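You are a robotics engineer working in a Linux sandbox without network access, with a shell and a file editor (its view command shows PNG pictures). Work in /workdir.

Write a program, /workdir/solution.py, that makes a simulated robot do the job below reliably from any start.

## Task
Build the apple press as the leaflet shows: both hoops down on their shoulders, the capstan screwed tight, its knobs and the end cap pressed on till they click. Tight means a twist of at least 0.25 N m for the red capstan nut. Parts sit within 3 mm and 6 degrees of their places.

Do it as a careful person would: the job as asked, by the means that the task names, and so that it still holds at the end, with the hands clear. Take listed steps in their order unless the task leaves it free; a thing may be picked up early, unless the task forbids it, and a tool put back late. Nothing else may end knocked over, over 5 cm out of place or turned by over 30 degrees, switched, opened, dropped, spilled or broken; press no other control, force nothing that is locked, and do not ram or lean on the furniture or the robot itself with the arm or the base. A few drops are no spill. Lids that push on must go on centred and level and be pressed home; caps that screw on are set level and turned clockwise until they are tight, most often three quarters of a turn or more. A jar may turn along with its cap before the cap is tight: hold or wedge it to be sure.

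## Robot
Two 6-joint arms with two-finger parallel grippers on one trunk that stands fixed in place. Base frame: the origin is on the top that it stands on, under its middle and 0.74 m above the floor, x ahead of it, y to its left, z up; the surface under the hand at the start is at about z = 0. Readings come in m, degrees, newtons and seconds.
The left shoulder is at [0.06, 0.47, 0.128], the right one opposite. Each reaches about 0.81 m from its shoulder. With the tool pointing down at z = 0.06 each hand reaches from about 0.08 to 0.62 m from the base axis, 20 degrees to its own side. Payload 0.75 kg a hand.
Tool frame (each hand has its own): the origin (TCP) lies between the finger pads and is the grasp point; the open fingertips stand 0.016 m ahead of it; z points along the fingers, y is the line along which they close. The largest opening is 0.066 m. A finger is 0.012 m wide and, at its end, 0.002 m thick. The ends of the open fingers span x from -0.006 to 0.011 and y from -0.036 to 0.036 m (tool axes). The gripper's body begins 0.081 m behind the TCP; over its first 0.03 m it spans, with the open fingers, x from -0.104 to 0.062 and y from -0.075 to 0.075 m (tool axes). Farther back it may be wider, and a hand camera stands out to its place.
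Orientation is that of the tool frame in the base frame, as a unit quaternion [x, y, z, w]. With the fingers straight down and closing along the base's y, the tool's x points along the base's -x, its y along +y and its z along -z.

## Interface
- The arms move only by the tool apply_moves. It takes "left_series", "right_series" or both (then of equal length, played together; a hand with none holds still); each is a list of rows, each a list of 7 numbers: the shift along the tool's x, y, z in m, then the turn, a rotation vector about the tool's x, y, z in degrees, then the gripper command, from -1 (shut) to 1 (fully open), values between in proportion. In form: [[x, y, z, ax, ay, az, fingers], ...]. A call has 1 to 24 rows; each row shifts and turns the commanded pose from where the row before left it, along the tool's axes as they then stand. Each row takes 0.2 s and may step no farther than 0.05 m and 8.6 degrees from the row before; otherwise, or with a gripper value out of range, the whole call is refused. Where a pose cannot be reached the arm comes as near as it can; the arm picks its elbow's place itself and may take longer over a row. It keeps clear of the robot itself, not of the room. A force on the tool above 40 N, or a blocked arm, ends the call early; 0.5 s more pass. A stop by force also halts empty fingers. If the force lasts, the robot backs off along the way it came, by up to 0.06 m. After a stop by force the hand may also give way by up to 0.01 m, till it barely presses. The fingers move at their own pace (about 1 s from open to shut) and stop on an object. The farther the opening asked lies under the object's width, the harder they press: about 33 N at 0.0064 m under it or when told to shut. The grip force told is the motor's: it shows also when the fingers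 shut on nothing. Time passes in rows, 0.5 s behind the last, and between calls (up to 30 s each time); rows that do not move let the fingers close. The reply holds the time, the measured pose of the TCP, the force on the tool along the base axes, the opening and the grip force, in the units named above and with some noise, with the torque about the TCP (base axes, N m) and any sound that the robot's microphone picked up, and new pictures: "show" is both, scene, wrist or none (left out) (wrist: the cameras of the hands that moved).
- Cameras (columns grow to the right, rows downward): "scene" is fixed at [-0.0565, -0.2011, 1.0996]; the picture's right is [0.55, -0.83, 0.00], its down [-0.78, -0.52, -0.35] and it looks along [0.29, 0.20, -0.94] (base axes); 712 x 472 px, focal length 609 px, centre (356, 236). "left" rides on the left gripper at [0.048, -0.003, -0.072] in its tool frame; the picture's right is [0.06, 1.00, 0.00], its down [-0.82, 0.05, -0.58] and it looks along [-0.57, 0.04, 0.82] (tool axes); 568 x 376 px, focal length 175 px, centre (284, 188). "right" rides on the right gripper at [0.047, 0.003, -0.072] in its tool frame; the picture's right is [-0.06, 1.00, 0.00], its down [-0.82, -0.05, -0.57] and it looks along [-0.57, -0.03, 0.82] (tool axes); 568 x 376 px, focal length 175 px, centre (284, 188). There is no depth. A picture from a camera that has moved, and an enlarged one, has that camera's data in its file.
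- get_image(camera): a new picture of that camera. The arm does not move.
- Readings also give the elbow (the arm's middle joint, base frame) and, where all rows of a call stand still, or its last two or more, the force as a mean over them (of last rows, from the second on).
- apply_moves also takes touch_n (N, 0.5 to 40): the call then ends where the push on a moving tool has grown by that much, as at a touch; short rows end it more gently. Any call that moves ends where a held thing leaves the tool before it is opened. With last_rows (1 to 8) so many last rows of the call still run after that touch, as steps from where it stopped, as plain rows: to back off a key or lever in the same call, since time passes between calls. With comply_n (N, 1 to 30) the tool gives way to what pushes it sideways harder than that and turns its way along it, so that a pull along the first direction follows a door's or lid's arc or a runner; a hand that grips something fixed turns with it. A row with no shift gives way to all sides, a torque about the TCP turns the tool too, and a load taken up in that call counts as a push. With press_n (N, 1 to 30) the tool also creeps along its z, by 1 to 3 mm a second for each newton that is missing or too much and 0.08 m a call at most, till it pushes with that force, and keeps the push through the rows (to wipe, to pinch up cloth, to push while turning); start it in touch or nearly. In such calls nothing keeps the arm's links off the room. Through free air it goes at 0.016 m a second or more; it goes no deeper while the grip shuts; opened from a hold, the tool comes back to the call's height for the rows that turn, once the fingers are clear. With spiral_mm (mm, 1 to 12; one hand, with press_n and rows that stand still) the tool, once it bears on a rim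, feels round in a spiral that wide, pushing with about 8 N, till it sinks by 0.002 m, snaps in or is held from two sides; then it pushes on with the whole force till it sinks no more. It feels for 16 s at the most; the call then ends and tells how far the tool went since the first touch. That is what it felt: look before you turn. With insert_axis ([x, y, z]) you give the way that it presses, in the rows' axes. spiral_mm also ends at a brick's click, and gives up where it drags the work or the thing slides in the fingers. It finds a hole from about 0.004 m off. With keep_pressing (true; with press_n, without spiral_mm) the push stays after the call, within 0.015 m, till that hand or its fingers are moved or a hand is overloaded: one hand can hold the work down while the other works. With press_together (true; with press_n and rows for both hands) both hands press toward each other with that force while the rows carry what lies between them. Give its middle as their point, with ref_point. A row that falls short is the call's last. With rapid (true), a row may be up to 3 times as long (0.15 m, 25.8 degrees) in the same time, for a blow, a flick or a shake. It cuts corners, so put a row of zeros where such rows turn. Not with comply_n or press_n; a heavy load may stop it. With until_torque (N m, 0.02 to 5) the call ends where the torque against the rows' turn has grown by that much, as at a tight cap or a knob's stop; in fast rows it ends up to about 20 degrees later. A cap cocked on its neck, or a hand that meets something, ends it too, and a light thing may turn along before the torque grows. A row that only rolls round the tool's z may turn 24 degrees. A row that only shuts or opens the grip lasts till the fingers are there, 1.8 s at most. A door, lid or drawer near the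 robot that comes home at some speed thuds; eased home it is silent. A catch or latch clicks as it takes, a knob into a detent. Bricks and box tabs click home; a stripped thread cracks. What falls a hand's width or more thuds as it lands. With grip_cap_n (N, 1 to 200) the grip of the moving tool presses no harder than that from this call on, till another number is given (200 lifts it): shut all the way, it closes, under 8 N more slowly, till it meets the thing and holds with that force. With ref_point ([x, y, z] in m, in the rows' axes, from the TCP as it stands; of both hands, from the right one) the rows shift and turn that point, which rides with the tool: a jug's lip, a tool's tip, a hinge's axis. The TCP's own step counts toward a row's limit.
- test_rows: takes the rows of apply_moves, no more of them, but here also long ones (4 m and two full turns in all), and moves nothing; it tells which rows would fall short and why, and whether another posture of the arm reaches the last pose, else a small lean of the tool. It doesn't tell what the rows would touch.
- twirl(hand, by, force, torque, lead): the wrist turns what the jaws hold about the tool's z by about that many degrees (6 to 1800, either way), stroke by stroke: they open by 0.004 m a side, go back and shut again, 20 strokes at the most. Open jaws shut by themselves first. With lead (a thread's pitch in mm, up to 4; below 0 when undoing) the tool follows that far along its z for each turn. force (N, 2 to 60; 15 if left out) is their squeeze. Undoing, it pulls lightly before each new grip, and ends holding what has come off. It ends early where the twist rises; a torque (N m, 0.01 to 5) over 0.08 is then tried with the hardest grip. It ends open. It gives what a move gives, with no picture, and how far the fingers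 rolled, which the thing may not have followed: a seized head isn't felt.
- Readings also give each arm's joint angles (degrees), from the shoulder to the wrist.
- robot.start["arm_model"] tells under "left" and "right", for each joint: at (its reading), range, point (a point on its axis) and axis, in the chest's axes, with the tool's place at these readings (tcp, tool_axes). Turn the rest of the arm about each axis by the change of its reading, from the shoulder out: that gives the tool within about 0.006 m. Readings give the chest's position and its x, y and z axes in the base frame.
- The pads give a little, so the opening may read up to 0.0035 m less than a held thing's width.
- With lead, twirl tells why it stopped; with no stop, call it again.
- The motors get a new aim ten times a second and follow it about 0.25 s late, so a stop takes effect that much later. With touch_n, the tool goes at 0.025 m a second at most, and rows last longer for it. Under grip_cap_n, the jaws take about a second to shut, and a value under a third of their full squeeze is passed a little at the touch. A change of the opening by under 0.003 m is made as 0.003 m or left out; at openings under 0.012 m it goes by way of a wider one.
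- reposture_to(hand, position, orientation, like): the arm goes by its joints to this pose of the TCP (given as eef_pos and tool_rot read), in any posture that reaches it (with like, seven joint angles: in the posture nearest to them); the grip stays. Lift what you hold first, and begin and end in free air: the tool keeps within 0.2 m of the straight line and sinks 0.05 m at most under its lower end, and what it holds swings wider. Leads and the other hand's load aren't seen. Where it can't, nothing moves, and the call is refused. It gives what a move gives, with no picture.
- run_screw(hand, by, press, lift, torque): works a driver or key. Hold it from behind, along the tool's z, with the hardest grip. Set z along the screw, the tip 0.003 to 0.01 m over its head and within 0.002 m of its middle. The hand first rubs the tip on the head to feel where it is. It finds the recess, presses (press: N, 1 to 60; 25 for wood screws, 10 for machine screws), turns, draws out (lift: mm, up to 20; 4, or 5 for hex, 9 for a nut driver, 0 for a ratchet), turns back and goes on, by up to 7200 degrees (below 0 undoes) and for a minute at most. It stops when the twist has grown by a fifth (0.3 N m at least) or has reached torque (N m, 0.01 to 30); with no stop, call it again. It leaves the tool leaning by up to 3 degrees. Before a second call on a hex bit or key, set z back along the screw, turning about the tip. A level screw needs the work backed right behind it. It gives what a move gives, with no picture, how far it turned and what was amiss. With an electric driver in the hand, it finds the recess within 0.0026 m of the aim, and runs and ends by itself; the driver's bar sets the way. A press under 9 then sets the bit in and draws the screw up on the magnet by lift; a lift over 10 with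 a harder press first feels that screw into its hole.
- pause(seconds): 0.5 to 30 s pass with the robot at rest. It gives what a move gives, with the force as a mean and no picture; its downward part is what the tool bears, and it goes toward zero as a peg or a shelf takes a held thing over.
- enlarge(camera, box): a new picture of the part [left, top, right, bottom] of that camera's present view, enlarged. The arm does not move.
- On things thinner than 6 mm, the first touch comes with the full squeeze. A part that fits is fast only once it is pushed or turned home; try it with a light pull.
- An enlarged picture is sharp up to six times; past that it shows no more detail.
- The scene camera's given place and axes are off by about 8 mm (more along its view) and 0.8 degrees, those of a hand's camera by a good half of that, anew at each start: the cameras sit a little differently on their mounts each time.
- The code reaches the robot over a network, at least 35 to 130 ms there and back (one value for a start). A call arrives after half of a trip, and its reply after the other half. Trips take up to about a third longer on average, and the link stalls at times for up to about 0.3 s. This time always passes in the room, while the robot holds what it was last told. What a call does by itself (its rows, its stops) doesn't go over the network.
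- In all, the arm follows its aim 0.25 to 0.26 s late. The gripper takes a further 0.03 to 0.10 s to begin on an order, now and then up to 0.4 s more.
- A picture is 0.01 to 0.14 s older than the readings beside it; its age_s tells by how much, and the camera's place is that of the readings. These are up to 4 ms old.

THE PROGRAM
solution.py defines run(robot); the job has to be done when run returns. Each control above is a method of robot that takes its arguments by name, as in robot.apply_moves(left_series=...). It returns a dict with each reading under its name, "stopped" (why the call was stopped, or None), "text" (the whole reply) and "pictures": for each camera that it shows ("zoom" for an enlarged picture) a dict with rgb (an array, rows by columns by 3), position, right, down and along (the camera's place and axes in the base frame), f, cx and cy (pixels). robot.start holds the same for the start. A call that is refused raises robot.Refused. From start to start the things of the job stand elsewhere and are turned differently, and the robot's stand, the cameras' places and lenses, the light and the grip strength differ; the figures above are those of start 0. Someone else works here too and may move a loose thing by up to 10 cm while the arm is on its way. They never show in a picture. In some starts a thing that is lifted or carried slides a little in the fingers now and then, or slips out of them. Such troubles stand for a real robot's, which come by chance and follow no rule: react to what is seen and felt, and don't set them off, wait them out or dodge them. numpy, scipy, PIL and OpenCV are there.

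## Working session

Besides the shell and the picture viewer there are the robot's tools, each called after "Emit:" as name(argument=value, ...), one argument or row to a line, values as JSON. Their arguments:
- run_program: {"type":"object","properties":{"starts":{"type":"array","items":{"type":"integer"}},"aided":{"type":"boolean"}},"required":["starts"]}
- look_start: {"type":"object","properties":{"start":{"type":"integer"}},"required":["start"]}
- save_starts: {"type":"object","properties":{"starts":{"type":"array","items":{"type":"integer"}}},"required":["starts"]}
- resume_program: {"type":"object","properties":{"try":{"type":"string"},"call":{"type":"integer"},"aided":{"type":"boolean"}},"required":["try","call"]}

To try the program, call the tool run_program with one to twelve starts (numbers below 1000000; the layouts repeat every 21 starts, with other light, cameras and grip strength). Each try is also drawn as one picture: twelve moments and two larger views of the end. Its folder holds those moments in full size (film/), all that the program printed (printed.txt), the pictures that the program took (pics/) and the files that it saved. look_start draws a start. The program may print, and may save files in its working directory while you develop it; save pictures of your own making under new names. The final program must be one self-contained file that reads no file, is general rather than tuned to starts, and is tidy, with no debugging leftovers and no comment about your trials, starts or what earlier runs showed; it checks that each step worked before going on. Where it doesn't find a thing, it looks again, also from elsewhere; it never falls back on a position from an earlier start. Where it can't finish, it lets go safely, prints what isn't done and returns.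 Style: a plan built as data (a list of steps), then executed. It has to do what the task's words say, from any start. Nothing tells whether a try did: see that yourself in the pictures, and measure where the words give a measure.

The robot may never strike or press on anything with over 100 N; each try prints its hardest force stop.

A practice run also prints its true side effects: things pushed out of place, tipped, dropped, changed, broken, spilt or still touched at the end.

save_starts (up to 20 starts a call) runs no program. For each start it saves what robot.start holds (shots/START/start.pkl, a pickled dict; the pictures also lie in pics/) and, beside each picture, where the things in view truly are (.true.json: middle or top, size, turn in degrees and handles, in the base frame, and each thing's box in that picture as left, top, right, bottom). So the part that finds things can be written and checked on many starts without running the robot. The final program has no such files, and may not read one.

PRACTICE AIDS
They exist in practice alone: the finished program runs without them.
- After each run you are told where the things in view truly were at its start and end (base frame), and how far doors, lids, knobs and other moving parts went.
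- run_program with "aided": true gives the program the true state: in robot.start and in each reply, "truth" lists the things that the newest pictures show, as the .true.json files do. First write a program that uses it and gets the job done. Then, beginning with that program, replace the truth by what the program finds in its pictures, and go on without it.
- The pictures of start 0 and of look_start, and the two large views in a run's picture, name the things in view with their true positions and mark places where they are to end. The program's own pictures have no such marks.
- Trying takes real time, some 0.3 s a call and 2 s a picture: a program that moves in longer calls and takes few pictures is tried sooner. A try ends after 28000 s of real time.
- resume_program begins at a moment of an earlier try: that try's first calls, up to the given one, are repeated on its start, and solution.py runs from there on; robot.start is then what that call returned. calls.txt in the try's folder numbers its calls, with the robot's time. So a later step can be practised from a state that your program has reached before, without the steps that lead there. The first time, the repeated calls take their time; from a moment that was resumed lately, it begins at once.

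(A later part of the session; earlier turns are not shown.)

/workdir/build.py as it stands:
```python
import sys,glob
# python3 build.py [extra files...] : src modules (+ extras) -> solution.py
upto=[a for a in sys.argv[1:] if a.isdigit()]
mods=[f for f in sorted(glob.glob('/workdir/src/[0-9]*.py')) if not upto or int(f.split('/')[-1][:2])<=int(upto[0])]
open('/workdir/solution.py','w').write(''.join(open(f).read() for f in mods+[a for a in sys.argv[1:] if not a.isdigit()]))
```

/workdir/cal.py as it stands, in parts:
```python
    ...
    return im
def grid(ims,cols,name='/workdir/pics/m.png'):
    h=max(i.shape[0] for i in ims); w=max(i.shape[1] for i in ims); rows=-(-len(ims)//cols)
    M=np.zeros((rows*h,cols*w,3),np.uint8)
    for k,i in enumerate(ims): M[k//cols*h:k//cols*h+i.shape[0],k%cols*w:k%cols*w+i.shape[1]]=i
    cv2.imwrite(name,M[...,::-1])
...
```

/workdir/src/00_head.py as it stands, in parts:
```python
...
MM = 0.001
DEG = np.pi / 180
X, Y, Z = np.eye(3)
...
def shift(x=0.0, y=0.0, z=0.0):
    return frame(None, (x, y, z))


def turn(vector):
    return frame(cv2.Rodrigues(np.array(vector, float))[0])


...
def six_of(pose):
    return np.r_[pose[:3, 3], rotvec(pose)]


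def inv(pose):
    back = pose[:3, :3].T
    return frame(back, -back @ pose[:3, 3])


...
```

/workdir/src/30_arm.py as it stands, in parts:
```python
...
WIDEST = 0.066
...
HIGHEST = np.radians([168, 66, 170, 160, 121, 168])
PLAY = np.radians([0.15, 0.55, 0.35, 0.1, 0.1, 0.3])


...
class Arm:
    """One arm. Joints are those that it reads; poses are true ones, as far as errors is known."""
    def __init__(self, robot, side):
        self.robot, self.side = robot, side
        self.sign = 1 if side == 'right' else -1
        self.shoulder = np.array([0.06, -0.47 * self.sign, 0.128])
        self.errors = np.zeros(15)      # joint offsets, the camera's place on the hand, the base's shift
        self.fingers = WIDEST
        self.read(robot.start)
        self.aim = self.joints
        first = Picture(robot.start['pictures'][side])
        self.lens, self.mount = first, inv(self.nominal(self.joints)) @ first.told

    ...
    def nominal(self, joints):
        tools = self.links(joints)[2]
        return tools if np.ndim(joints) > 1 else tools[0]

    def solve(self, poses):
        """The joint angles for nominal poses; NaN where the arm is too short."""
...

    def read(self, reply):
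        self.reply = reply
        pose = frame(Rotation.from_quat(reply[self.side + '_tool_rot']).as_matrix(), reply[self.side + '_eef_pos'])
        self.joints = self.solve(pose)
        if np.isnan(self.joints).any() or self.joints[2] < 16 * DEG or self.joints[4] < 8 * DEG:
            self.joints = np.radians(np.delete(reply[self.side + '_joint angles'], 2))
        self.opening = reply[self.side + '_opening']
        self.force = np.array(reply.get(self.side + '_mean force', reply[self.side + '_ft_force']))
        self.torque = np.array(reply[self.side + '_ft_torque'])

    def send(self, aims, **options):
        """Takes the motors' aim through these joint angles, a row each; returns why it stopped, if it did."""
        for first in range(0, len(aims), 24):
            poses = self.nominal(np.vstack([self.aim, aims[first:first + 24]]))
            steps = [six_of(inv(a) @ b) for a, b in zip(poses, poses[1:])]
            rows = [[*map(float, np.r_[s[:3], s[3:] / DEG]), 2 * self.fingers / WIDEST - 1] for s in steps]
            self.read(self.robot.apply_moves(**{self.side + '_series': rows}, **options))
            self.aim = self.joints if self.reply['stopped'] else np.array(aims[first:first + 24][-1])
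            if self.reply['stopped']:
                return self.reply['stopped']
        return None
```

```bash
cd /workdir && grep -v "^left\|^chest\|elbow\|opening\|grip" runs/009_start0/printed.txt | head -40 | cut -c1-260; cat > t1.py <<'E'
import pickle,numpy as np
np.set_printoptions(precision=2,suppress=True,linewidth=200)
L=pickle.load(open('runs/009_start0/log.pkl','rb'))
for t,s,c,q,f,tq,tm,st in L:
    if t[0] in 'wtu' or st: print(t,np.degrees(c-q),f,st)
import matplotlib; matplotlib.use('Agg'); import matplotlib.pyplot as plt
fig,ax=plt.subplots(2,6,figsize=(18,6))
for i,name in enumerate(('far','near')):
    idx=[k for k,e in enumerate(L) if e[0]==name]
    for j in range(6):
        x=[np.degrees(L[k][2][j]-L[k-1][3][j]) for k in idx]; y=[np.degrees(L[k][2][j]-L[k][3][j]) for k in idx]
        ax[i,j].scatter(x,y,c=['b']*30+['r']*15,s=12); ax[i,j].grid()
plt.tight_layout(); plt.savefig('pics/m.png',dpi=85)
for k,e in enumerate(L):
    if e[0]=='pause': print('pause',np.degrees(e[3]-L[k-1][3]))
E
python3 t1.py
```

```text
{'touch_n': 5} stopped in row 8 (right hand): the force on the tool changed by as much as was asked; the commanded pose now lies on the row's line, as far along as the tool got time: 176.4
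right_eef_pos: [0.303, -0.3969, 0.0166]
right_tool_rot: [-0.137, 0.991, 0.011, 0.007]
right_ft_force: [-0.7, 0.8, 5.0]
right_ft_torque: [-0.27, 0.02, -0.08]
right_joint angles: [15.9, -3.5, 0.0, 139.2, 1.5, 43.4, -0.9]
right joints allow a turn about the tool's z of: [170.0, -170.0]
stopped in row 8 (right hand): the force on the tool changed by as much as was asked; the commanded pose now lies on the row's line, as far along as the tool got
[0.303, -0.3969, 0.0166] [0.26 0.29 3.41]
0.04 [0.302, -0.4001, 0.0425] [ 0.2 -0.2  2.1] [-0.05  0.05  0.07]
0.035 [0.3024, -0.3999, 0.0376] [-0.2 -0.8  1.8] [-0.03  0.02  0.07]
0.03 [0.3018, -0.4, 0.0321] [ 1.4 -0.7  1.2] [-0.03  0.    0.06]
0.025 [0.3028, -0.3996, 0.0277] [ 0.7 -0.5  1.6] [-0.02  0.04  0.04]
0.02 [0.3029, -0.3994, 0.0221] [0.  0.5 2. ] [-0.04  0.04  0.02]
0.015 [0.3027, -0.3995, 0.0178] [0.5 0.1 2.2] [-0.04  0.04  0.02]
0.01 [0.3026, -0.3994, 0.0165] [-4.  -2.6 19. ] [0.49 0.42 0.2 ]
0.005 [0.3027, -0.3994, 0.0166] [-0.7 -1.3  4.9] [0.14 0.1  0.06]
0.0 [0.3028, -0.3994, 0.0165] [-0.4 -1.   4.4] [0.11 0.07 0.03]
-0.005 [0.303, -0.3994, 0.0165] [ 0.3 -0.7  3.5] [0.05 0.09 0.07]
-0.01 [0.3033, -0.3993, 0.0164] [ 1.3 -0.3  2.6] [0.06 0.07 0.06]
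-0.015 [0.3034, -0.3992, 0.0163] [-1.2 -0.8  4.7] [0.12 0.15 0.09]
[0.3034, -0.3993, 0.0163] [-0.48 -0.87  4.29]
{'press_n': 8} None time: 225.2
right_eef_pos: [0.3021, -0.4003, 0.0166]
right_tool_rot: [-0.136, 0.991, -0.001, 0.005]
right_ft_force: [1.3, -0.6, 2.7]
right_mean force: [-0.18, -1.26, 5.56]
right_ft_torque: [0.14, 0.0, 0.0]
right_joint angles: [16.2, -3.6, 0.0, 139.3, -0.2, 43.8, 0.6]
right joints allow a turn about the tool's z of: [170.0, -170.0]
stops so far: 5, the hardest at 62 N
[0.3021, -0.4003, 0.0167] [ 1.17 -0.84  2.12]
time: 235.0
right_eef_pos: [0.2981, -0.3033, 0.1921]
right_tool_rot: [-0.001, 1.0, -0.007, -0.008]
right_ft_force: [-1.9, -1.7, -2.0]
right_ft_torque: [-0.02, -0.06, 0.09]
right_joint angles: [35.1, -11.6, 0.0, 109.7, -0.1, 83.2, 34.9]
stops so far: 5, the hardest at 62 NTraceback (most recent call last):
  File "/workdir/t1.py", line 5, in <module>
    if t[0] in 'wtu' or st: print(t,np.degrees(c-q),f,st)
       ~^^^
IndexError: string index out of range
```

```bash
cd /workdir && sed -i "s/if t\[0\] in 'wtu' or st: print(t,np.degrees(c-q),f,st)/if t[:1] in ('w','t','u') or st: print(t,np.degrees(c-q),f,st and st[:170])/" t1.py && python3 t1.py
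```

```text
w0 [ 0.52 -0.09 -1.06 -0.94  0.58  0.92] [ 0.9 -1.4 -2.8] None
w0 [-0.05  0.63 -0.12 -1.46  0.29  0.37] [0.8 0.7 2.1] None
w0 [ 0.67  0.06 -1.14 -1.07  0.52  1.36] [ 0.3 -0.4 -2.6] None
w0 [-0.21  0.85 -0.35 -1.31  0.4   0.38] [-0.6  1.5  1. ] None
touch [ 0.41  5.73  1.91 -1.66 -6.68  1.35] [-0.7  0.8  5. ] stopped in row 8 (right hand): the force on the tool changed by as much as was asked; the commanded pose now lies on the row's line, as far along as the tool got
up [-0.07 -0.63 -0.6   0.11  0.29 -0.09] [ 0.1 -1.2 -3.6] None
w1 [-0.1  -0.64 -0.52  0.55 -0.05 -0.13] [ 0.  -1.1 -3.6] None
w1 [-0.53  0.26  0.52 -0.07 -0.37 -0.78] [0.4 0.6 2.5] None
w1 [-0.12 -0.58 -0.64  0.56  0.12  0.07] [ 0.4 -0.4 -3.5] None
w1 [-0.52  0.46  0.33 -0.03 -0.15 -0.56] [ 0.4 -0.1  2.3] None
w0 [ 0.   -0.61 -0.53  0.64 -0.11 -0.09] [ 0.1 -0.3 -2.9] None
w0 [-0.5   0.21  0.26 -0.03  0.06 -0.45] [-0.4  0.9  3.2] None
w0 [-0.08 -0.69 -0.57  0.38  0.04 -0.06] [-0.3 -0.5 -2.8] None
w0 [-0.55  0.39  0.26 -0.03 -0.12 -0.38] [0.3 0.8 1.8] None
lean [-0.01  1.84  1.    0.09 -2.38  0.25] [-0.7 -1.3  4.9] stopped in row 2 (right hand): the force on the tool passed its limit at 43 N (the readings are from after the stop); the commanded pose is now the measured one
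lean [ 0.06  2.85  1.14 -0.03 -3.3   0.52] [-0.4 -1.   4.4] stopped in row 2 (right hand): the force on the tool passed its limit at 48 N (the readings are from after the stop); the commanded pose is now the measured one
lean [ 0.14  3.89  1.29 -0.15 -4.24  1.16] [ 0.3 -0.7  3.5] stopped in row 2 (right hand): the force on the tool passed its limit at 53 N (the readings are from after the stop); the commanded pose is now the measured one
lean [ 0.23  4.78  1.6  -0.32 -5.43  1.72] [ 1.3 -0.3  2.6] stopped in row 2 (right hand): the force on the tool passed its limit at 55 N (the readings are from after the stop); the commanded pose is now the measured one
lean [ 0.3   5.79  1.77 -0.47 -6.47  2.02] [-1.2 -0.8  4.7] stopped in row 2 (right hand): the force on the tool passed its limit at 62 N (the readings are from after the stop); the commanded pose is now the measured one
up [ 0.09 -0.27 -0.9  -0.24  0.51  0.22] [-1.  -0.1 -2.6] None
w1 [ 0.09 -0.59 -0.6   0.44  0.19 -0.23] [ 0.4 -1.6 -2.6] None
w1 [-0.24  0.55  0.14 -0.14 -0.01 -0.6 ] [-0.4  0.6  1. ] None
w1 [ 0.25 -0.37 -0.84  0.21  0.46  0.16] [ 0.6 -0.9 -2.5] None
w1 [-0.43  0.53  0.13  0.01  0.12 -0.65] [0.  1.  1.4] None
w0 [ 0.   -0.53 -0.52  0.41 -0.04 -0.56] [-0.4 -0.3 -3. ] None
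w0 [-0.16  0.43  0.13 -0.14  0.1  -0.41] [0.2 0.4 1.6] None
w0 [ 0.24 -0.4  -0.83  0.3   0.27 -0.15] [ 0.5 -1.2 -1.9] None
w0 [-0.39  0.44  0.1  -0.04 -0.01 -0.92] [0.3 0.7 1.5] None
up [-0.06 -0.68 -0.7   0.03 -0.02  0.04] [ 0.8  0.2 -2.9] None
w1 [ 0.06 -0.49 -0.6   0.08 -0.32  0.16] [ 0.  -0.7 -2.6] None
w1 [-0.24  0.41  0.01 -0.48 -0.18  0.03] [0.4 0.7 1. ] None
w1 [ 0.17 -0.42 -0.79  0.1  -0.08  0.49] [ 0.6 -0.8 -2.5] None
w1 [-0.38  0.3   0.06 -0.34 -0.13 -0.29] [0.5 0.7 1.9] None
w2 [ 0.21 -1.09 -0.86  0.1  -0.09  0.45] [ 1.  -0.5 -2.9] None
w2 [-0.18 -0.06 -0.02 -0.13 -0.3  -0.27] [0.4 0.2 2.3] None
w2 [ 0.39 -1.01 -0.94  0.01 -0.03  0.75] [ 0.1 -1.6 -2.4] None
w2 [-0.13 -0.03 -0.05 -0.23 -0.24 -0.32] [1.1 0.6 2.3] NoneTraceback (most recent call last):
  File "/workdir/t1.py", line 6, in <module>
    import matplotlib; matplotlib.use('Agg'); import matplotlib.pyplot as plt
    ^^^^^^^^^^^^^^^^^
ModuleNotFoundError: No module named 'matplotlib'
```

View /workdir/pics/m.png

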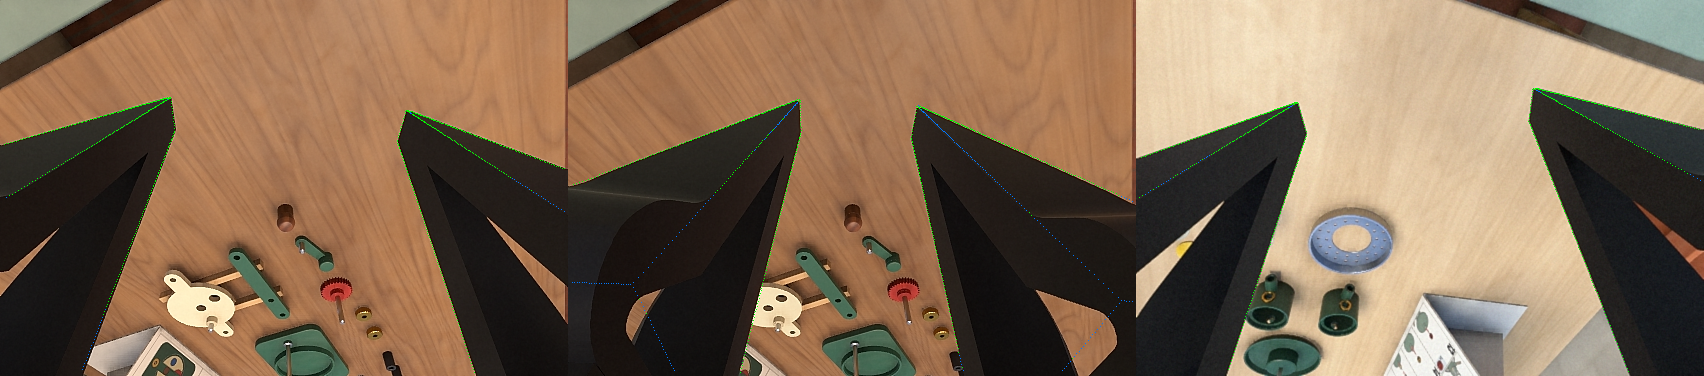

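```bash
cd /workdir && cat > plot.py <<'E'
import numpy as np,cv2
def plots(panels,cols,w=260,h=220,name='/workdir/pics/m.png'):
    """panels: list of (title,[(x,y,colour,line)])"""
    rows=-(-len(panels)//cols); M=np.full((rows*h,cols*w,3),255,np.uint8)
    for k,(title,series) in enumerate(panels):
        P=M[k//cols*h:(k//cols+1)*h,k%cols*w:(k%cols+1)*w]
        xs=np.concatenate([s[0] for s in series]); ys=np.concatenate([s[1] for s in series])
        x0,x1,y0,y1=xs.min(),xs.max()+1e-9,ys.min(),ys.max()+1e-9
        f=lambda x,y:(int(38+(x-x0)/(x1-x0)*(w-46)),int(h-16-(y-y0)/(y1-y0)*(h-34)))
        cv2.line(P,f(x0,0),f(x1,0),(200,200,200)); cv2.line(P,f(0,y0),f(0,y1),(200,200,200)); cv2.rectangle(P,f(x0,y0),f(x1,y1),(150,150,150))
        for s in series:
            pts=[f(a,b) for a,b in zip(s[0],s[1])]
            for p in pts: cv2.circle(P,p,2,s[2],-1)
            if len(s)>3: cv2.polylines(P,[np.array(pts)],False,s[2])
        for t,p in ((title,(40,12)),('%.3g'%y1,(0,24)),('%.3g'%y0,(0,h-16)),('%.3g'%x0,(36,h-3)),('%.3g'%x1,(w-40,h-3))): cv2.putText(P,t,p,0,0.38,(0,0,0),1,16)
    cv2.imwrite(name,M)
E
cat > t1.py <<'E'
import pickle,numpy as np
from plot import plots
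np.set_printoptions(precision=2,suppress=True,linewidth=200)
L=pickle.load(open('runs/009_start0/log.pkl','rb')); P=[]
for i,name in enumerate(('far','near')):
    idx=[k for k,e in enumerate(L) if e[0]==name]
    for j in range(6):
        x=np.array([np.degrees(L[k][2][j]-L[k-1][3][j]) for k in idx]); y=np.array([np.degrees(L[k][2][j]-L[k][3][j]) for k in idx])
        P.append((f'{name} q{j+1}',[(x[:30],y[:30],(255,0,0)),(x[30:],y[30:],(0,0,255))]))
plots(P,6)
for k,e in enumerate(L):
    if e[0]=='pause': print('pause',np.degrees(e[3]-L[k-1][3]))
E
python3 t1.py
```

```text
pause [-0.   -0.04  0.06  0.   -0.01 -0.  ]
pause [ 0.05  0.09 -0.05 -0.29  0.1   0.22]
pause [-0.04  0.08 -0.17  0.22  0.13 -0.13]
pause [-0.03 -0.06  0.1   0.02 -0.04 -0.04]
pause [-0.04 -0.01 -0.2   0.18  0.18 -0.22]
pause [ 0.16  0.02 -0.07 -0.14 -0.04 -0.14]
pause [ 0.02 -0.04  0.09  0.   -0.06 -0.09]
pause [ 0.03  0.07 -0.35 -0.03  0.06 -0.08]
pause [ 0.06 -0.02  0.02 -0.02 -0.11  0.07]
pause [-0.03 -0.05  0.09  0.   -0.03 -0.03]
```

View /workdir/pics/m.png

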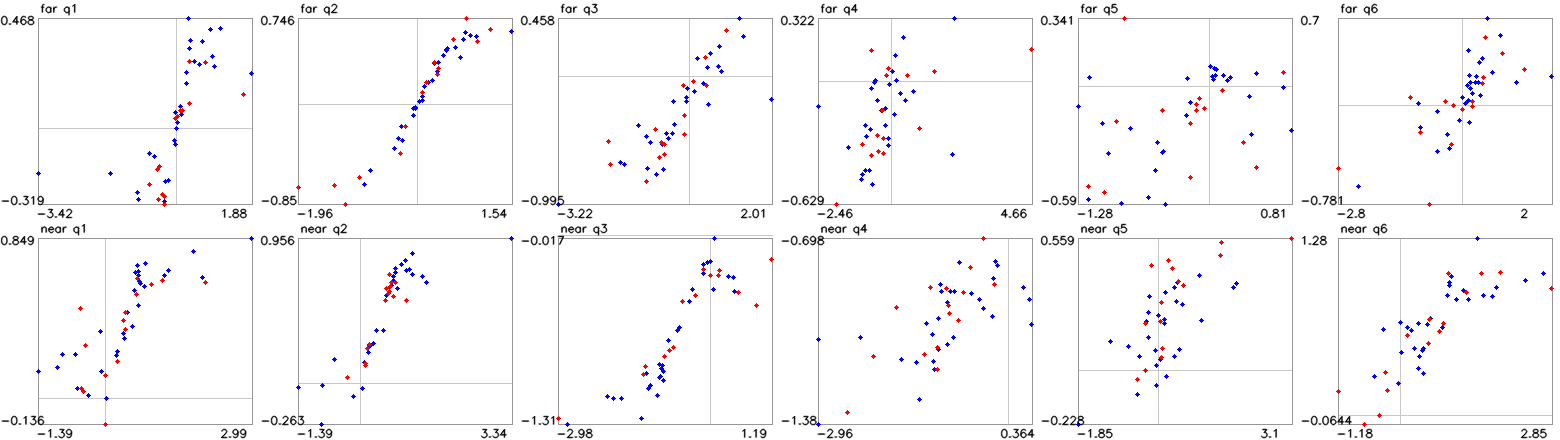

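```bash
cd /workdir && python3 - <<'E'
s=open('src/30_arm.py').read()
a=s.index("    def read(self, reply):"); 
s=s[:a]+'''    def read(self, reply):
        """Takes in a reply. The joints read coarsely, so the finer reading of the tool's position refines them."""
        self.reply = reply
        joints = np.radians(np.delete(reply[self.side + '_joint angles'], 2))
        places = self.nominal(joints + 1e-5 * np.eye(7, 6))[:, :3, 3]
        slopes = (places[:6] - places[6]) / 1e-5
        off = reply[self.side + '_eef_pos'] - places[6]
        self.joints = joints + slopes @ np.linalg.solve(slopes.T @ slopes + 0.01 * np.eye(3), off)
        self.opening = reply[self.side + '_opening']
        self.force = np.array(reply.get(self.side + '_mean force', reply[self.side + '_ft_force']))
        self.torque = np.array(reply[self.side + '_ft_torque'])

    def send(self, aims, **options):
        """Takes the motors' aim through these joint angles, a row each; returns why it stopped, if it did."""
        for first in range(0, len(aims), 24):
            poses = self.nominal(np.vstack([self.aim, aims[first:first + 24]]))
            steps = [six_of(inv(a) @ b) for a, b in zip(poses, poses[1:])]
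            rows = [[*map(float, np.r_[s[:3], s[3:] / DEG]), 2 * self.fingers / WIDEST - 1] for s in steps]
            self.read(self.robot.apply_moves(**{self.side + '_series': rows}, **options))
            self.aim = self.joints if self.reply['stopped'] else np.array(aims[first:first + 24][-1])
            if self.reply['stopped']:
                return self.reply['stopped']
        return None

    def follow(self, path, **options):
        """Moves through these joint angles, aiming ahead of each joint by the play that friction gives it."""
        lead = np.clip(self.aim - self.joints, -self.play, self.play)
        self.aim, aims = self.joints + lead, []
        for before, joints in zip([self.joints, *path], path):
            lead = np.clip(lead + 15 * (joints - before), -self.play, self.play)
            aims.append(joints + lead)
        return self.send(aims, **options)

    def measure_play(self):
        """Rocks all joints to and fro; each falls short by twice its play."""
        middle, swing, ends = self.aim, 1.5 * DEG * np.array([1, 1, -1, 1, 1, 1]), []
        for way in (1, -1, 1, -1, 1):
            self.send(np.linspace(self.aim, middle + way * swing, 4)[1:])
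            ends.append(self.joints)
        self.play = np.clip(np.abs(swing) - np.abs(np.diff(ends, axis=0)).mean(0) / 2, 0, 1.2 * DEG)
        self.aim = self.joints + np.sign(swing) * self.play
'''
s=s.replace("PLAY = np.radians([0.15, 0.55, 0.35, 0.1, 0.1, 0.3])\n","").replace("        self.fingers = WIDEST\n","        self.play = np.zeros(6)\n        self.fingers = WIDEST\n")
open('src/30_arm.py','w').write(s)
E
cat > x/play.py <<'E'

import pickle
def run(robot):
    rng=np.random.default_rng(0); LOG=[]
    np.set_printoptions(precision=2,suppress=True,linewidth=200)
    def down(az,lean): return turn(az*DEG*Z)@turn((180-lean)*DEG*Y)
    L,R=Arm(robot,'left'),Arm(robot,'right')
    def jgo(a,q,n=None,**k):
        n=n or int(max(np.abs(q-a.joints).max()/(3*DEG),1))+1
        return a.follow(np.linspace(a.joints,q,n+1)[1:],**k)
    for a in (L,R): jgo(a,a.joints-np.radians([0,12,-4,0,0,0]))
    jgo(L,L.solve(shift(0.16,0.69,0.29)@down(65,0)))
    a=R; out=open('out.txt','w')
    for name,p,az,lean,spin in (('far',(0.33,-0.05,0.24),57,30,0),('far2',(0.3,-0.08,0.22),57,10,60),('near',(0.3,-0.4,0.2),16,0,0)):
        T0=shift(*p)@down(az,lean)@turn(spin*DEG*Z); jgo(a,a.solve(T0)); a.measure_play(); print(name,a.play/DEG)
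        for mode in (0,1):
            E=[]
            for i in range(8):
                T=shift(*rng.normal(size=3)*2*MM)@T0; q=a.solve(T); e=[]
                for k in range(3):
                    a.follow([q]*(1+mode)); e.append((np.array(a.reply['right_eef_pos'])-T[:3,3])/MM)
                T=shift(z=-0.006)@T; jgo(a,a.solve(T),n=3); e.append((np.array(a.reply['right_eef_pos'])-T[:3,3])/MM)
                E.append(e)
            E=np.array(E); print(' mode',mode,'xy rms',np.sqrt((E[...,:2]**2).sum(-1).mean(0)),'max',np.linalg.norm(E[...,:2],axis=-1).max(0),'z',np.sqrt((E[...,2]**2).mean(0)))
    for k in range(4):
        a.read(robot.pause(seconds=.5)); print(a.reply['right_eef_pos'],a.reply['right_joint angles'])
E
python3 build.py x/play.py
```

```text
(no output)
```

Emit:
run_program(
  starts=[0,5],
)

```text
start 0: the program ran to its end; ended at 246 s after 218 calls; force stops 0; side effects: none; picture: runs/010_start0/film.png
truly, at the start (base frame, m): red press pan middle [0.336, -0.022, 0.086], turned -89.0 degrees; oak stave middle [0.291, 0.377, 0.049], turned -13.0 degrees; oak stave middle [0.496, 0.286, 0.049], turned 32.0 degrees; oak stave middle [0.088, 0.23, 0.049], turned -15.0 degrees; oak stave middle [0.067, 0.296, 0.049], turned -106.0 degrees; oak stave middle [0.506, 0.059, 0.049], turned -46.0 degrees; oak stave middle [0.443, 0.221, 0.049], turned 20.0 degrees; oak stave middle [0.437, 0.367, 0.049], turned -173.0 degrees; oak stave middle [0.089, 0.177, 0.049], turned 21.0 degrees; steel drain plate middle [0.392, -0.188, 0.009], turned -73.0 degrees; black hoop middle [0.193, -0.344, 0.009], turned -8.0 degrees; silver hoop middle [0.601, 0.279, 0.007], turned 1.0 degrees; wooden press plate middle [0.164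, 0.034, 0.014], turned -90.0 degrees; round beech block middle [0.399, 0.153, 0.014], turned -130.0 degrees; round beech block middle [0.52, 0.153, 0.014], turned 174.0 degrees; brass thrust washer middle [0.316, -0.403, 0.005], turned -103.0 degrees
truly, at the end (base frame, m): red press pan middle [0.336, -0.022, 0.086], turned -89.0 degrees; oak stave middle [0.291, 0.377, 0.049], turned -13.0 degrees; oak stave middle [0.496, 0.286, 0.049], turned 32.0 degrees; oak stave middle [0.088, 0.23, 0.049], turned -15.0 degrees; oak stave middle [0.067, 0.296, 0.049], turned -106.0 degrees; oak stave middle [0.506, 0.059, 0.049], turned -46.0 degrees; oak stave middle [0.443, 0.221, 0.049], turned 20.0 degrees; oak stave middle [0.437, 0.367, 0.049], turned -173.0 degrees; oak stave middle [0.089, 0.177, 0.049], turned 21.0 degrees; steel drain plate middle [0.392, -0.188, 0.009], turned -73.0 degrees; black hoop middle [0.193, -0.344, 0.009], turned -8.0 degrees; silver hoop middle [0.601, 0.279, 0.007], turned 1.0 degrees; wooden press plate middle [0.164, 0.034, 0.014], turned -90.0 degrees; round beech block middle [0.399, 0.153, 0.014], turned -130.0 degrees; round beech block middle [0.52, 0.153, 0.014], turned 174.0 degrees; brass thrust washer middle [0.316, -0.403, 0.005], turned -103.0 degrees
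far [0.21 0.66 0.55 0.12 0.23 0.36]
 mode 0 xy rms [1.28 1.25 0.87 0.91] max [2.28 2.88 1.54 1.34] z [0.74 1.13 0.45 1.02]
 mode 1 xy rms [0.82 0.84 1.32 0.89] max [1.26 1.71 2.15 1.75] z [1.25 1.11 0.77 1.39]
far2 [0.2  0.74 0.58 0.18 0.24 0.37]
 mode 0 xy rms [1.53 1.09 1.04 0.91] max [2.54 1.65 2.05 1.39] z [0.82 0.85 1.23 1.67]
 mode 1 xy rms [1.53 1.16 1.23 1.23] max [3.14 1.81 2.48 2.2 ] z [1.18 1.48 1.93 1.62]
near [0.18 0.3  0.41 0.25 0.11 0.28]
 mode 0 xy rms [0.88 0.52 0.77 1.03] max [1.16 0.9  1.31 1.8 ] z [1.11 0.67 0.76 0.81]
 mode 1 xy rms [0.93 1.34 1.02 1.06] max [1.36 1.65 2.09 1.4 ] z [0.98 0.56 0.67 0.56]
[0.3009, -0.4004, 0.1944] [16.3, -20.1, 0.0, 117.0, -0.2, 83.0, 0.3]
[0.301, -0.4003, 0.1939] [16.3, -20.1, 0.0, 117.1, -0.2, 83.0, 0.3]
[0.3009, -0.4003, 0.1938] [16.3, -20.1, 0.0, 117.1, -0.2, 83.0, 0.3]
[0.3008, -0.4003, 0.1936] [16.3, -20.1, 0.0, 117.1, -0.2, 83.0, 0.3]

start 5: the program ran to its end; ended at 228 s after 218 calls; force stops 0; side effects: none; picture: runs/010_start5/film.png
truly, at the start (base frame, m): red press pan middle [0.351, 0.061, 0.086], turned -91.0 degrees; oak stave middle [0.458, 0.472, 0.049], turned 52.0 degrees; oak stave middle [0.219, 0.27, 0.057], turned -90.0 degrees; oak stave middle [0.133, 0.265, 0.049], turned -114.0 degrees; oak stave middle [0.268, 0.495, 0.049], turned -50.0 degrees; oak stave middle [0.415, 0.219, 0.049], turned -7.0 degrees; oak stave middle [0.36, 0.201, 0.049], turned -160.0 degrees; oak stave middle [0.349, 0.485, 0.049], turned 44.0 degrees; steel drain plate middle [0.136, -0.069, 0.009], turned -33.0 degrees; black hoop middle [0.226, -0.354, 0.009], turned -92.0 degrees; silver hoop middle [0.428, 0.347, 0.007], turned -92.0 degrees; wooden press plate middle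 [0.27, -0.166, 0.014], turned 86.0 degrees; round beech block middle [0.033, 0.305, 0.014], turned 45.0 degrees; round beech block middle [0.495, 0.161, 0.014], turned -94.0 degrees; brass thrust washer middle [0.478, -0.119, 0.005], turned -126.0 degrees; red capstan nut middle [0.501, -0.22, 0.016], turned -109.0 degrees
truly, at the end (base frame, m): red press pan middle [0.351, 0.061, 0.086], turned -91.0 degrees; oak stave middle [0.458, 0.472, 0.049], turned 52.0 degrees; oak stave middle [0.219, 0.27, 0.057], turned -90.0 degrees; oak stave middle [0.133, 0.265, 0.049], turned -114.0 degrees; oak stave middle [0.268, 0.495, 0.049], turned -50.0 degrees; oak stave middle [0.415, 0.219, 0.049], turned -7.0 degrees; oak stave middle [0.36, 0.201, 0.049], turned -160.0 degrees; oak stave middle [0.349, 0.485, 0.049], turned 44.0 degrees; steel drain plate middle [0.136, -0.069, 0.009], turned -33.0 degrees; black hoop middle [0.226, -0.354, 0.009], turned -92.0 degrees; silver hoop middle [0.428, 0.347, 0.007], turned -92.0 degrees; wooden press plate middle [0.27, -0.166, 0.014], turned 86.0 degrees; round beech block middle [0.033, 0.305, 0.014], turned 45.0 degrees; round beech block middle [0.495, 0.161, 0.014], turned -94.0 degrees; brass thrust washer middle [0.478, -0.119, 0.005], turned -126.0 degrees; red capstan nut middle [0.501, -0.22, 0.016], turned -109.0 degrees
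far [0.15 0.7  0.48 0.21 0.14 0.24]
 mode 0 xy rms [1.72 1.31 1.44 1.39] max [3.03 2.26 2.16 2.57] z [0.96 0.94 0.88 0.87]
 mode 1 xy rms [1.45 1.01 1.42 1.24] max [2.44 1.73 2.62 1.94] z [1.01 1.1  0.66 0.92]
far2 [0.18 0.62 0.23 0.19 0.   0.28]
 mode 0 xy rms [1.64 2.08 1.6  1.73] max [3.03 3.26 2.81 2.86] z [2.4  1.67 1.46 2.03]
 mode 1 xy rms [1.5  1.34 1.19 1.13] max [2.63 2.8  2.04 1.9 ] z [1.77 0.9  1.12 1.47]
near [0.28 0.49 0.5  0.19 0.12 0.36]
 mode 0 xy rms [1.26 0.94 1.16 1.32] max [2.21 1.63 1.91 2.02] z [0.81 1.05 0.77 0.8 ]
 mode 1 xy rms [1.25 0.94 0.85 1.43] max [1.71 2.01 1.45 2.43] z [0.82 0.72 1.1  1.63]
[0.2988, -0.3978, 0.1925] [16.7, -20.1, 0.0, 117.4, 0.1, 83.1, 0.7]
[0.2987, -0.3978, 0.1923] [16.7, -20.1, 0.0, 117.4, 0.1, 83.0, 0.7]
[0.2987, -0.3978, 0.1922] [16.7, -20.1, 0.0, 117.4, 0.1, 83.0, 0.7]
[0.2986, -0.3979, 0.1919] [16.7, -20.1, 0.0, 117.4, 0.1, 83.0, 0.7]
```

```bash
cd /workdir && cat > x/play.py <<'E'

import pickle
def run(robot):
    LOG=[]
    def down(az,lean): return turn(az*DEG*Z)@turn((180-lean)*DEG*Y)
    L,R=Arm(robot,'left'),Arm(robot,'right')
    def jgo(a,q,n=None,**k):
        n=n or int(max(np.abs(q-a.joints).max()/(3*DEG),1))+1
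        return a.follow(np.linspace(a.joints,q,n+1)[1:],**k)
    for a in (L,R): jgo(a,a.joints-np.radians([0,12,-4,0,0,0]))
    jgo(L,L.solve(shift(0.16,0.69,0.29)@down(65,0)))
    a=R
    def step(tag,dq,n=1):
        a.send([a.aim+dq]*n); LOG.append((tag,a.aim.copy(),a.joints.copy(),a.reply['right_eef_pos'],a.reply['time'],a.reply['right_joint angles']))
    jgo(a,a.solve(shift(0.33,-0.05,0.24)@down(57,25)))
    for i in range(20): step('zero',0)
    for i in range(20):
        a.read(robot.pause(seconds=.7)); LOG.append(('pause',a.aim.copy(),a.joints.copy(),a.reply['right_eef_pos'],a.reply['time'],a.reply['right_joint angles']))
    for j,d in ((0,.08),(1,.25),(2,.2),(4,.12)):
        for s in (1,-1,-1,1):
            for i in range(8): step(f'q{j+1}',s*d*DEG*np.eye(6)[j])
    pickle.dump(LOG,open('log.pkl','wb'))
E
python3 build.py x/play.py
```

```text
(no output)
```

Emit:
run_program(
  starts=[0],
)

```text
start 0: the program ran to its end; ended at 169 s after 173 calls; force stops 0; side effects: none; picture: runs/011_start0/film.png
truly, at the start (base frame, m): red press pan middle [0.336, -0.022, 0.086], turned -89.0 degrees; oak stave middle [0.291, 0.377, 0.049], turned -13.0 degrees; oak stave middle [0.496, 0.286, 0.049], turned 32.0 degrees; oak stave middle [0.088, 0.23, 0.049], turned -15.0 degrees; oak stave middle [0.067, 0.296, 0.049], turned -106.0 degrees; oak stave middle [0.506, 0.059, 0.049], turned -46.0 degrees; oak stave middle [0.443, 0.221, 0.049], turned 20.0 degrees; oak stave middle [0.437, 0.367, 0.049], turned -173.0 degrees; oak stave middle [0.089, 0.177, 0.049], turned 21.0 degrees; steel drain plate middle [0.392, -0.188, 0.009], turned -73.0 degrees; black hoop middle [0.193, -0.344, 0.009], turned -8.0 degrees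; silver hoop middle [0.601, 0.279, 0.007], turned 1.0 degrees; wooden press plate middle [0.164, 0.034, 0.014], turned -90.0 degrees; round beech block middle [0.399, 0.153, 0.014], turned -130.0 degrees; round beech block middle [0.52, 0.153, 0.014], turned 174.0 degrees; brass thrust washer middle [0.316, -0.403, 0.005], turned -103.0 degrees
truly, at the end (base frame, m): red press pan middle [0.336, -0.022, 0.086], turned -89.0 degrees; oak stave middle [0.291, 0.377, 0.049], turned -13.0 degrees; oak stave middle [0.496, 0.286, 0.049], turned 32.0 degrees; oak stave middle [0.088, 0.23, 0.049], turned -15.0 degrees; oak stave middle [0.067, 0.296, 0.049], turned -106.0 degrees; oak stave middle [0.506, 0.059, 0.049], turned -46.0 degrees; oak stave middle [0.443, 0.221, 0.049], turned 20.0 degrees; oak stave middle [0.437, 0.367, 0.049], turned -173.0 degrees; oak stave middle [0.089, 0.177, 0.049], turned 21.0 degrees; steel drain plate middle [0.392, -0.188, 0.009], turned -73.0 degrees; black hoop middle [0.193, -0.344, 0.009], turned -8.0 degrees; silver hoop middle [0.601, 0.279, 0.007], turned 1.0 degrees; wooden press plate middle [0.164, 0.034, 0.014], turned -90.0 degrees; round beech block middle [0.399, 0.153, 0.014], turned -130.0 degrees; round beech block middle [0.52, 0.153, 0.014], turned 174.0 degrees; brass thrust washer middle [0.316, -0.403, 0.005], turned -103.0 degrees
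```

```bash
cd /workdir && cat > t1.py <<'E'
import pickle,numpy as np
from plot import plots
L=pickle.load(open('runs/011_start0/log.pkl','rb')); P=[]
t=np.array([e[4] for e in L]); C=np.degrees([e[1] for e in L]); Q=np.degrees([e[2] for e in L]); X=np.array([e[3] for e in L])*1000; R=np.delete([e[5] for e in L],2,1)
for j in range(6): P.append((f'q{j+1}',[(t,C[:,j]-C[0,j],(0,0,255),1),(t,Q[:,j]-C[0,j],(255,0,0),1)]))
P.append(('xyz',[(t[:40],X[:40,k]-X[0,k],c,1) for k,c in enumerate(((0,0,255),(0,160,0),(255,0,0)))]))
plots(P,3,520,240)
E
python3 t1.py
```

```text
(no output)
```

View /workdir/pics/m.png

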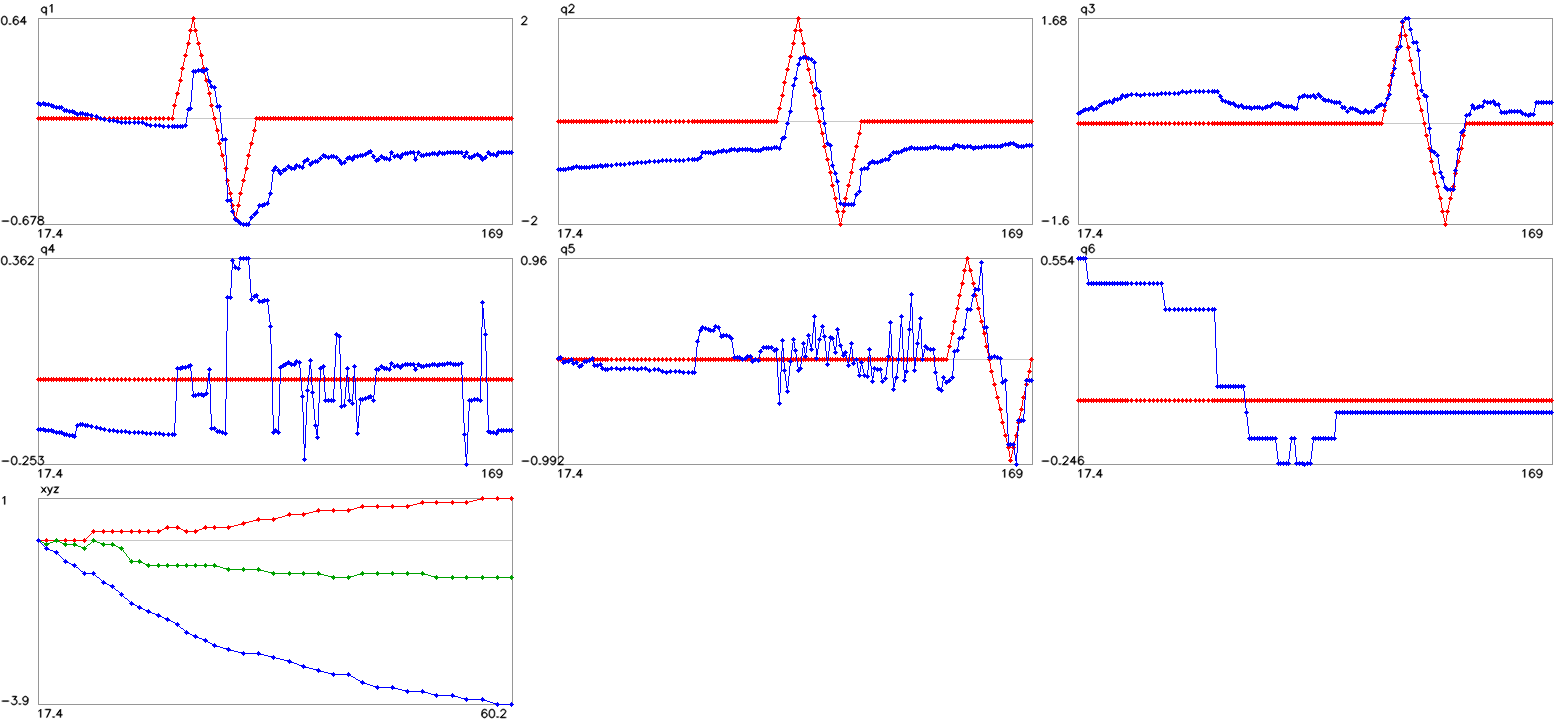

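```bash
cd /workdir && cat > t1.py <<'E'
import pickle,numpy as np
np.set_printoptions(precision=2,suppress=True,linewidth=200,sign=' ',floatmode='fixed')
L=pickle.load(open('runs/011_start0/log.pkl','rb'))
t=np.array([e[4] for e in L]); C=np.degrees([e[1] for e in L]); Q=np.degrees([e[2] for e in L]); X=np.array([e[3] for e in L])*1000
for k in list(range(40,66))+list(range(72,84))+list(range(136,162)):
    j=int(L[k][0][1])-1; print(L[k][0],'%.2f'%(C[k,j]-C[0,j]),Q[k]-Q[k-1],X[k]-X[k-1],'%.1f'%(t[k]-t[k-1]))
E
python3 t1.py
```

```text
q1 0.08 [ 0.00  0.00  0.00  0.00  0.00  0.00] [ 0.00  0.00  0.00] 0.8
q1 0.16 [-0.00  0.00 -0.01  0.20  0.29 -0.30] [-1.00 -0.40 -0.40] 0.9
q1 0.24 [ 0.00  0.03 -0.08  0.00  0.10 -0.00] [ 0.00  0.00  0.10] 0.8
q1 0.32 [ 0.00  0.10 -0.06  0.00  0.03  0.00] [ 0.10  0.20 -0.50] 0.8
q1 0.40 [ 0.01  0.00 -0.01  0.00 -0.01 -0.00] [ 0.00  0.10  0.10] 0.9
q1 0.48 [ 0.10  0.01 -0.01  0.00 -0.02 -0.00] [-0.70  0.60  0.00] 0.9
q1 0.56 [ 0.01  0.00 -0.01  0.00 -0.01  0.00] [ 0.00  0.10  0.10] 0.8
q1 0.64 [ 0.23 -0.02 -0.00 -0.09  0.00  0.00] [-1.50  0.90  0.20] 0.9
q1 0.56 [-0.00  0.02 -0.04  0.00  0.04 -0.00] [ 0.00  0.00  0.00] 0.8
q1 0.48 [ 0.01  0.01 -0.01  0.00 -0.01 -0.00] [ 0.00  0.10  0.00] 0.8
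q1 0.40 [ 0.00 -0.01  0.01  0.00 -0.09 -0.00] [ 0.10  0.20  0.10] 0.9
q1 0.32 [-0.01  0.02 -0.03 -0.00  0.01 -0.00] [ 0.10  0.00  0.00] 0.8
q1 0.24 [ 0.01 -0.00 -0.01  0.00 -0.00 -0.10] [-0.10  0.10  0.10] 0.9
q1 0.16 [-0.07  0.00 -0.00  0.07 -0.01 -0.10] [ 0.40 -0.20  0.00] 0.8
q1 0.08 [-0.03  0.03 -0.01 -0.18 -0.02  0.00] [ 0.80 -0.30 -0.10] 0.8
q1 0.00 [-0.00 -0.01  0.02 -0.00 -0.18 -0.00] [ 0.30  0.40  0.20] 0.9
q1 -0.08 [-0.12 -0.01 -0.00 -0.01  0.00 -0.00] [ 0.90 -0.60  0.10] 0.8
q1 -0.16 [-0.00  0.01  0.00  0.00  0.00  0.00] [ 0.00  0.00 -0.10] 0.9
q1 -0.24 [-0.21  0.00 -0.02 -0.00 -0.01  0.00] [ 1.60 -0.90  0.10] 0.8
q1 -0.32 [-0.01 -0.00  0.01 -0.00  0.01  0.00] [ 0.00 -0.10 -0.10] 0.9
q1 -0.40 [-0.39 -0.00  0.01  0.40  0.01 -0.00] [ 1.70 -1.20 -0.10] 0.8
q1 -0.48 [ 0.00  0.01  0.00 -0.00  0.00  0.00] [ 0.00  0.00 -0.10] 0.8
q1 -0.56 [-0.07 -0.02  0.04  0.11 -0.04  0.00] [ 0.20 -0.10  0.00] 0.9
q1 -0.64 [-0.05 -0.00  0.02 -0.02  0.01  0.00] [ 0.40 -0.40 -0.10] 0.8
q1 -0.56 [-0.01  0.01 -0.01 -0.00 -0.01 -0.10] [ 0.10  0.00  0.00] 0.9
q1 -0.48 [-0.02  0.01 -0.01  0.03  0.09 -0.00] [-0.10 -0.20 -0.10] 0.8
q2 0.25 [ 0.05 -0.01  0.18 -0.02 -0.51 -0.00] [ 0.30  1.10 -0.30] 0.9
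q2 0.50 [-0.00  0.20  0.01 -0.00  0.60 -0.00] [-0.80 -1.30 -2.70] 0.9
q2 0.75 [ 0.01  0.02  0.02  0.00 -0.29 -0.00] [ 0.40  0.80  0.10] 0.8
q2 1.00 [ 0.00  0.26 -0.01  0.00 -0.20  0.00] [ 0.60  1.00 -1.90] 0.9
q2 1.25 [ 0.06  0.23 -0.00 -0.08  0.29 -0.00] [-0.50 -0.20 -2.40] 0.9
q2 1.50 [ 0.15  0.51  0.02 -0.32  0.21  0.10] [-0.10  0.30 -4.90] 0.8
q2 1.75 [ 0.02  0.14 -0.04  0.01 -0.10 -0.00] [ 0.20  0.70 -0.80] 0.8
q2 2.00 [-0.02  0.26  0.04 -0.01 -0.20  0.00] [ 0.70  0.70 -2.30] 0.8
q2 1.75 [-0.02  0.12 -0.02  0.19  0.02  0.00] [-0.30  0.40 -0.90] 0.9
q2 1.50 [ 0.02  0.02 -0.04  0.01  0.24 -0.00] [-0.50 -0.40 -0.20] 0.8
q2 1.25 [ 0.00 -0.00 -0.02  0.00 -0.12 -0.00] [ 0.20  0.40  0.30] 0.8
q2 1.00 [ 0.02 -0.01 -0.01  0.01  0.20  0.00] [-0.50 -0.40 -0.10] 0.9
q5 0.12 [ 0.00  0.00  0.02  0.00  0.02  0.00] [-0.10 -0.10 -0.20] 0.9
q5 0.24 [ 0.00  0.00  0.14  0.00  0.03  0.00] [-0.30 -0.40 -1.00] 0.9
q5 0.36 [ 0.00  0.05 -0.04  0.00  0.25 -0.00] [-0.30 -0.40 -0.50] 0.8
q5 0.48 [-0.01 -0.00  0.01 -0.00  0.01  0.00] [ 0.00 -0.10 -0.10] 0.8
q5 0.60 [ 0.01 -0.01  0.01  0.00  0.11  0.00] [-0.30 -0.30 -0.20] 0.9
q5 0.72 [-0.01 -0.00  0.01 -0.00  0.01  0.00] [ 0.00 -0.10 -0.10] 0.8
q5 0.84 [ 0.00 -0.03  0.06  0.00  0.08 -0.00] [-0.30 -0.40 -0.30] 0.8
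q5 0.96 [ 0.00  0.01 -0.01  0.00  0.18 -0.00] [-0.30 -0.40 -0.30] 0.9
q5 0.84 [ 0.00  0.00  0.00  0.00  0.00  0.00] [ 0.00  0.00  0.00] 0.8
q5 0.72 [-0.00 -0.04  0.02 -0.00  0.13 -0.00] [-0.30 -0.50  0.00] 0.9
q5 0.60 [ 0.00  0.02 -0.04 -0.00  0.06  0.00] [ 0.00  0.00  0.00] 0.8
q5 0.48 [ 0.00  0.00  0.00  0.00  0.00  0.00] [ 0.00  0.00  0.00] 0.9
q5 0.36 [ 0.00 -0.00 -0.13  0.00  0.26  0.00] [-0.30 -0.40  0.50] 1.0
q5 0.24 [-0.03  0.03 -0.01 -0.21 -0.62 -0.00] [ 1.90  1.20  0.70] 0.8
q5 0.12 [ 0.03  0.00  0.00 -0.09  0.00  0.00] [ 0.00  0.00  0.00] 0.9
q5 0.00 [-0.03 -0.01  0.01  0.19 -0.29  0.00] [ 0.20  0.90  0.40] 0.8
q5 -0.12 [-0.00  0.01  0.00  0.00  0.00 -0.00] [ 0.00  0.00 -0.10] 0.8
q5 -0.24 [ 0.01 -0.01  0.01  0.00  0.01  0.00] [-0.10  0.00  0.00] 0.9
q5 -0.36 [ 0.01  0.01 -0.01  0.00 -0.01 -0.00] [ 0.00  0.10  0.00] 0.9
q5 -0.48 [-0.01  0.01 -0.01 -0.00 -0.01 -0.00] [ 0.10  0.00  0.00] 0.8
q5 -0.60 [-0.02  0.02 -0.02  0.29 -0.22 -0.00] [-0.20  1.10  0.30] 0.9
q5 -0.72 [ 0.01  0.02 -0.02 -0.10  0.02 -0.00] [ 0.20 -0.10  0.00] 0.8
q5 -0.84 [ 0.03  0.00 -0.01 -0.29 -0.61  0.00] [ 1.60  1.30  1.00] 0.9
q5 -0.96 [-0.01  0.00  0.01 -0.00  0.00 -0.00] [ 0.10 -0.10 -0.10] 0.8
q5 -0.84 [ 0.00  0.00  0.00  0.00  0.00  0.00] [ 0.00  0.00  0.00] 0.9
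q5 -0.72 [-0.01 -0.04  0.20 -0.00 -0.19  0.00] [ 0.00 -0.10 -0.70] 0.8
```

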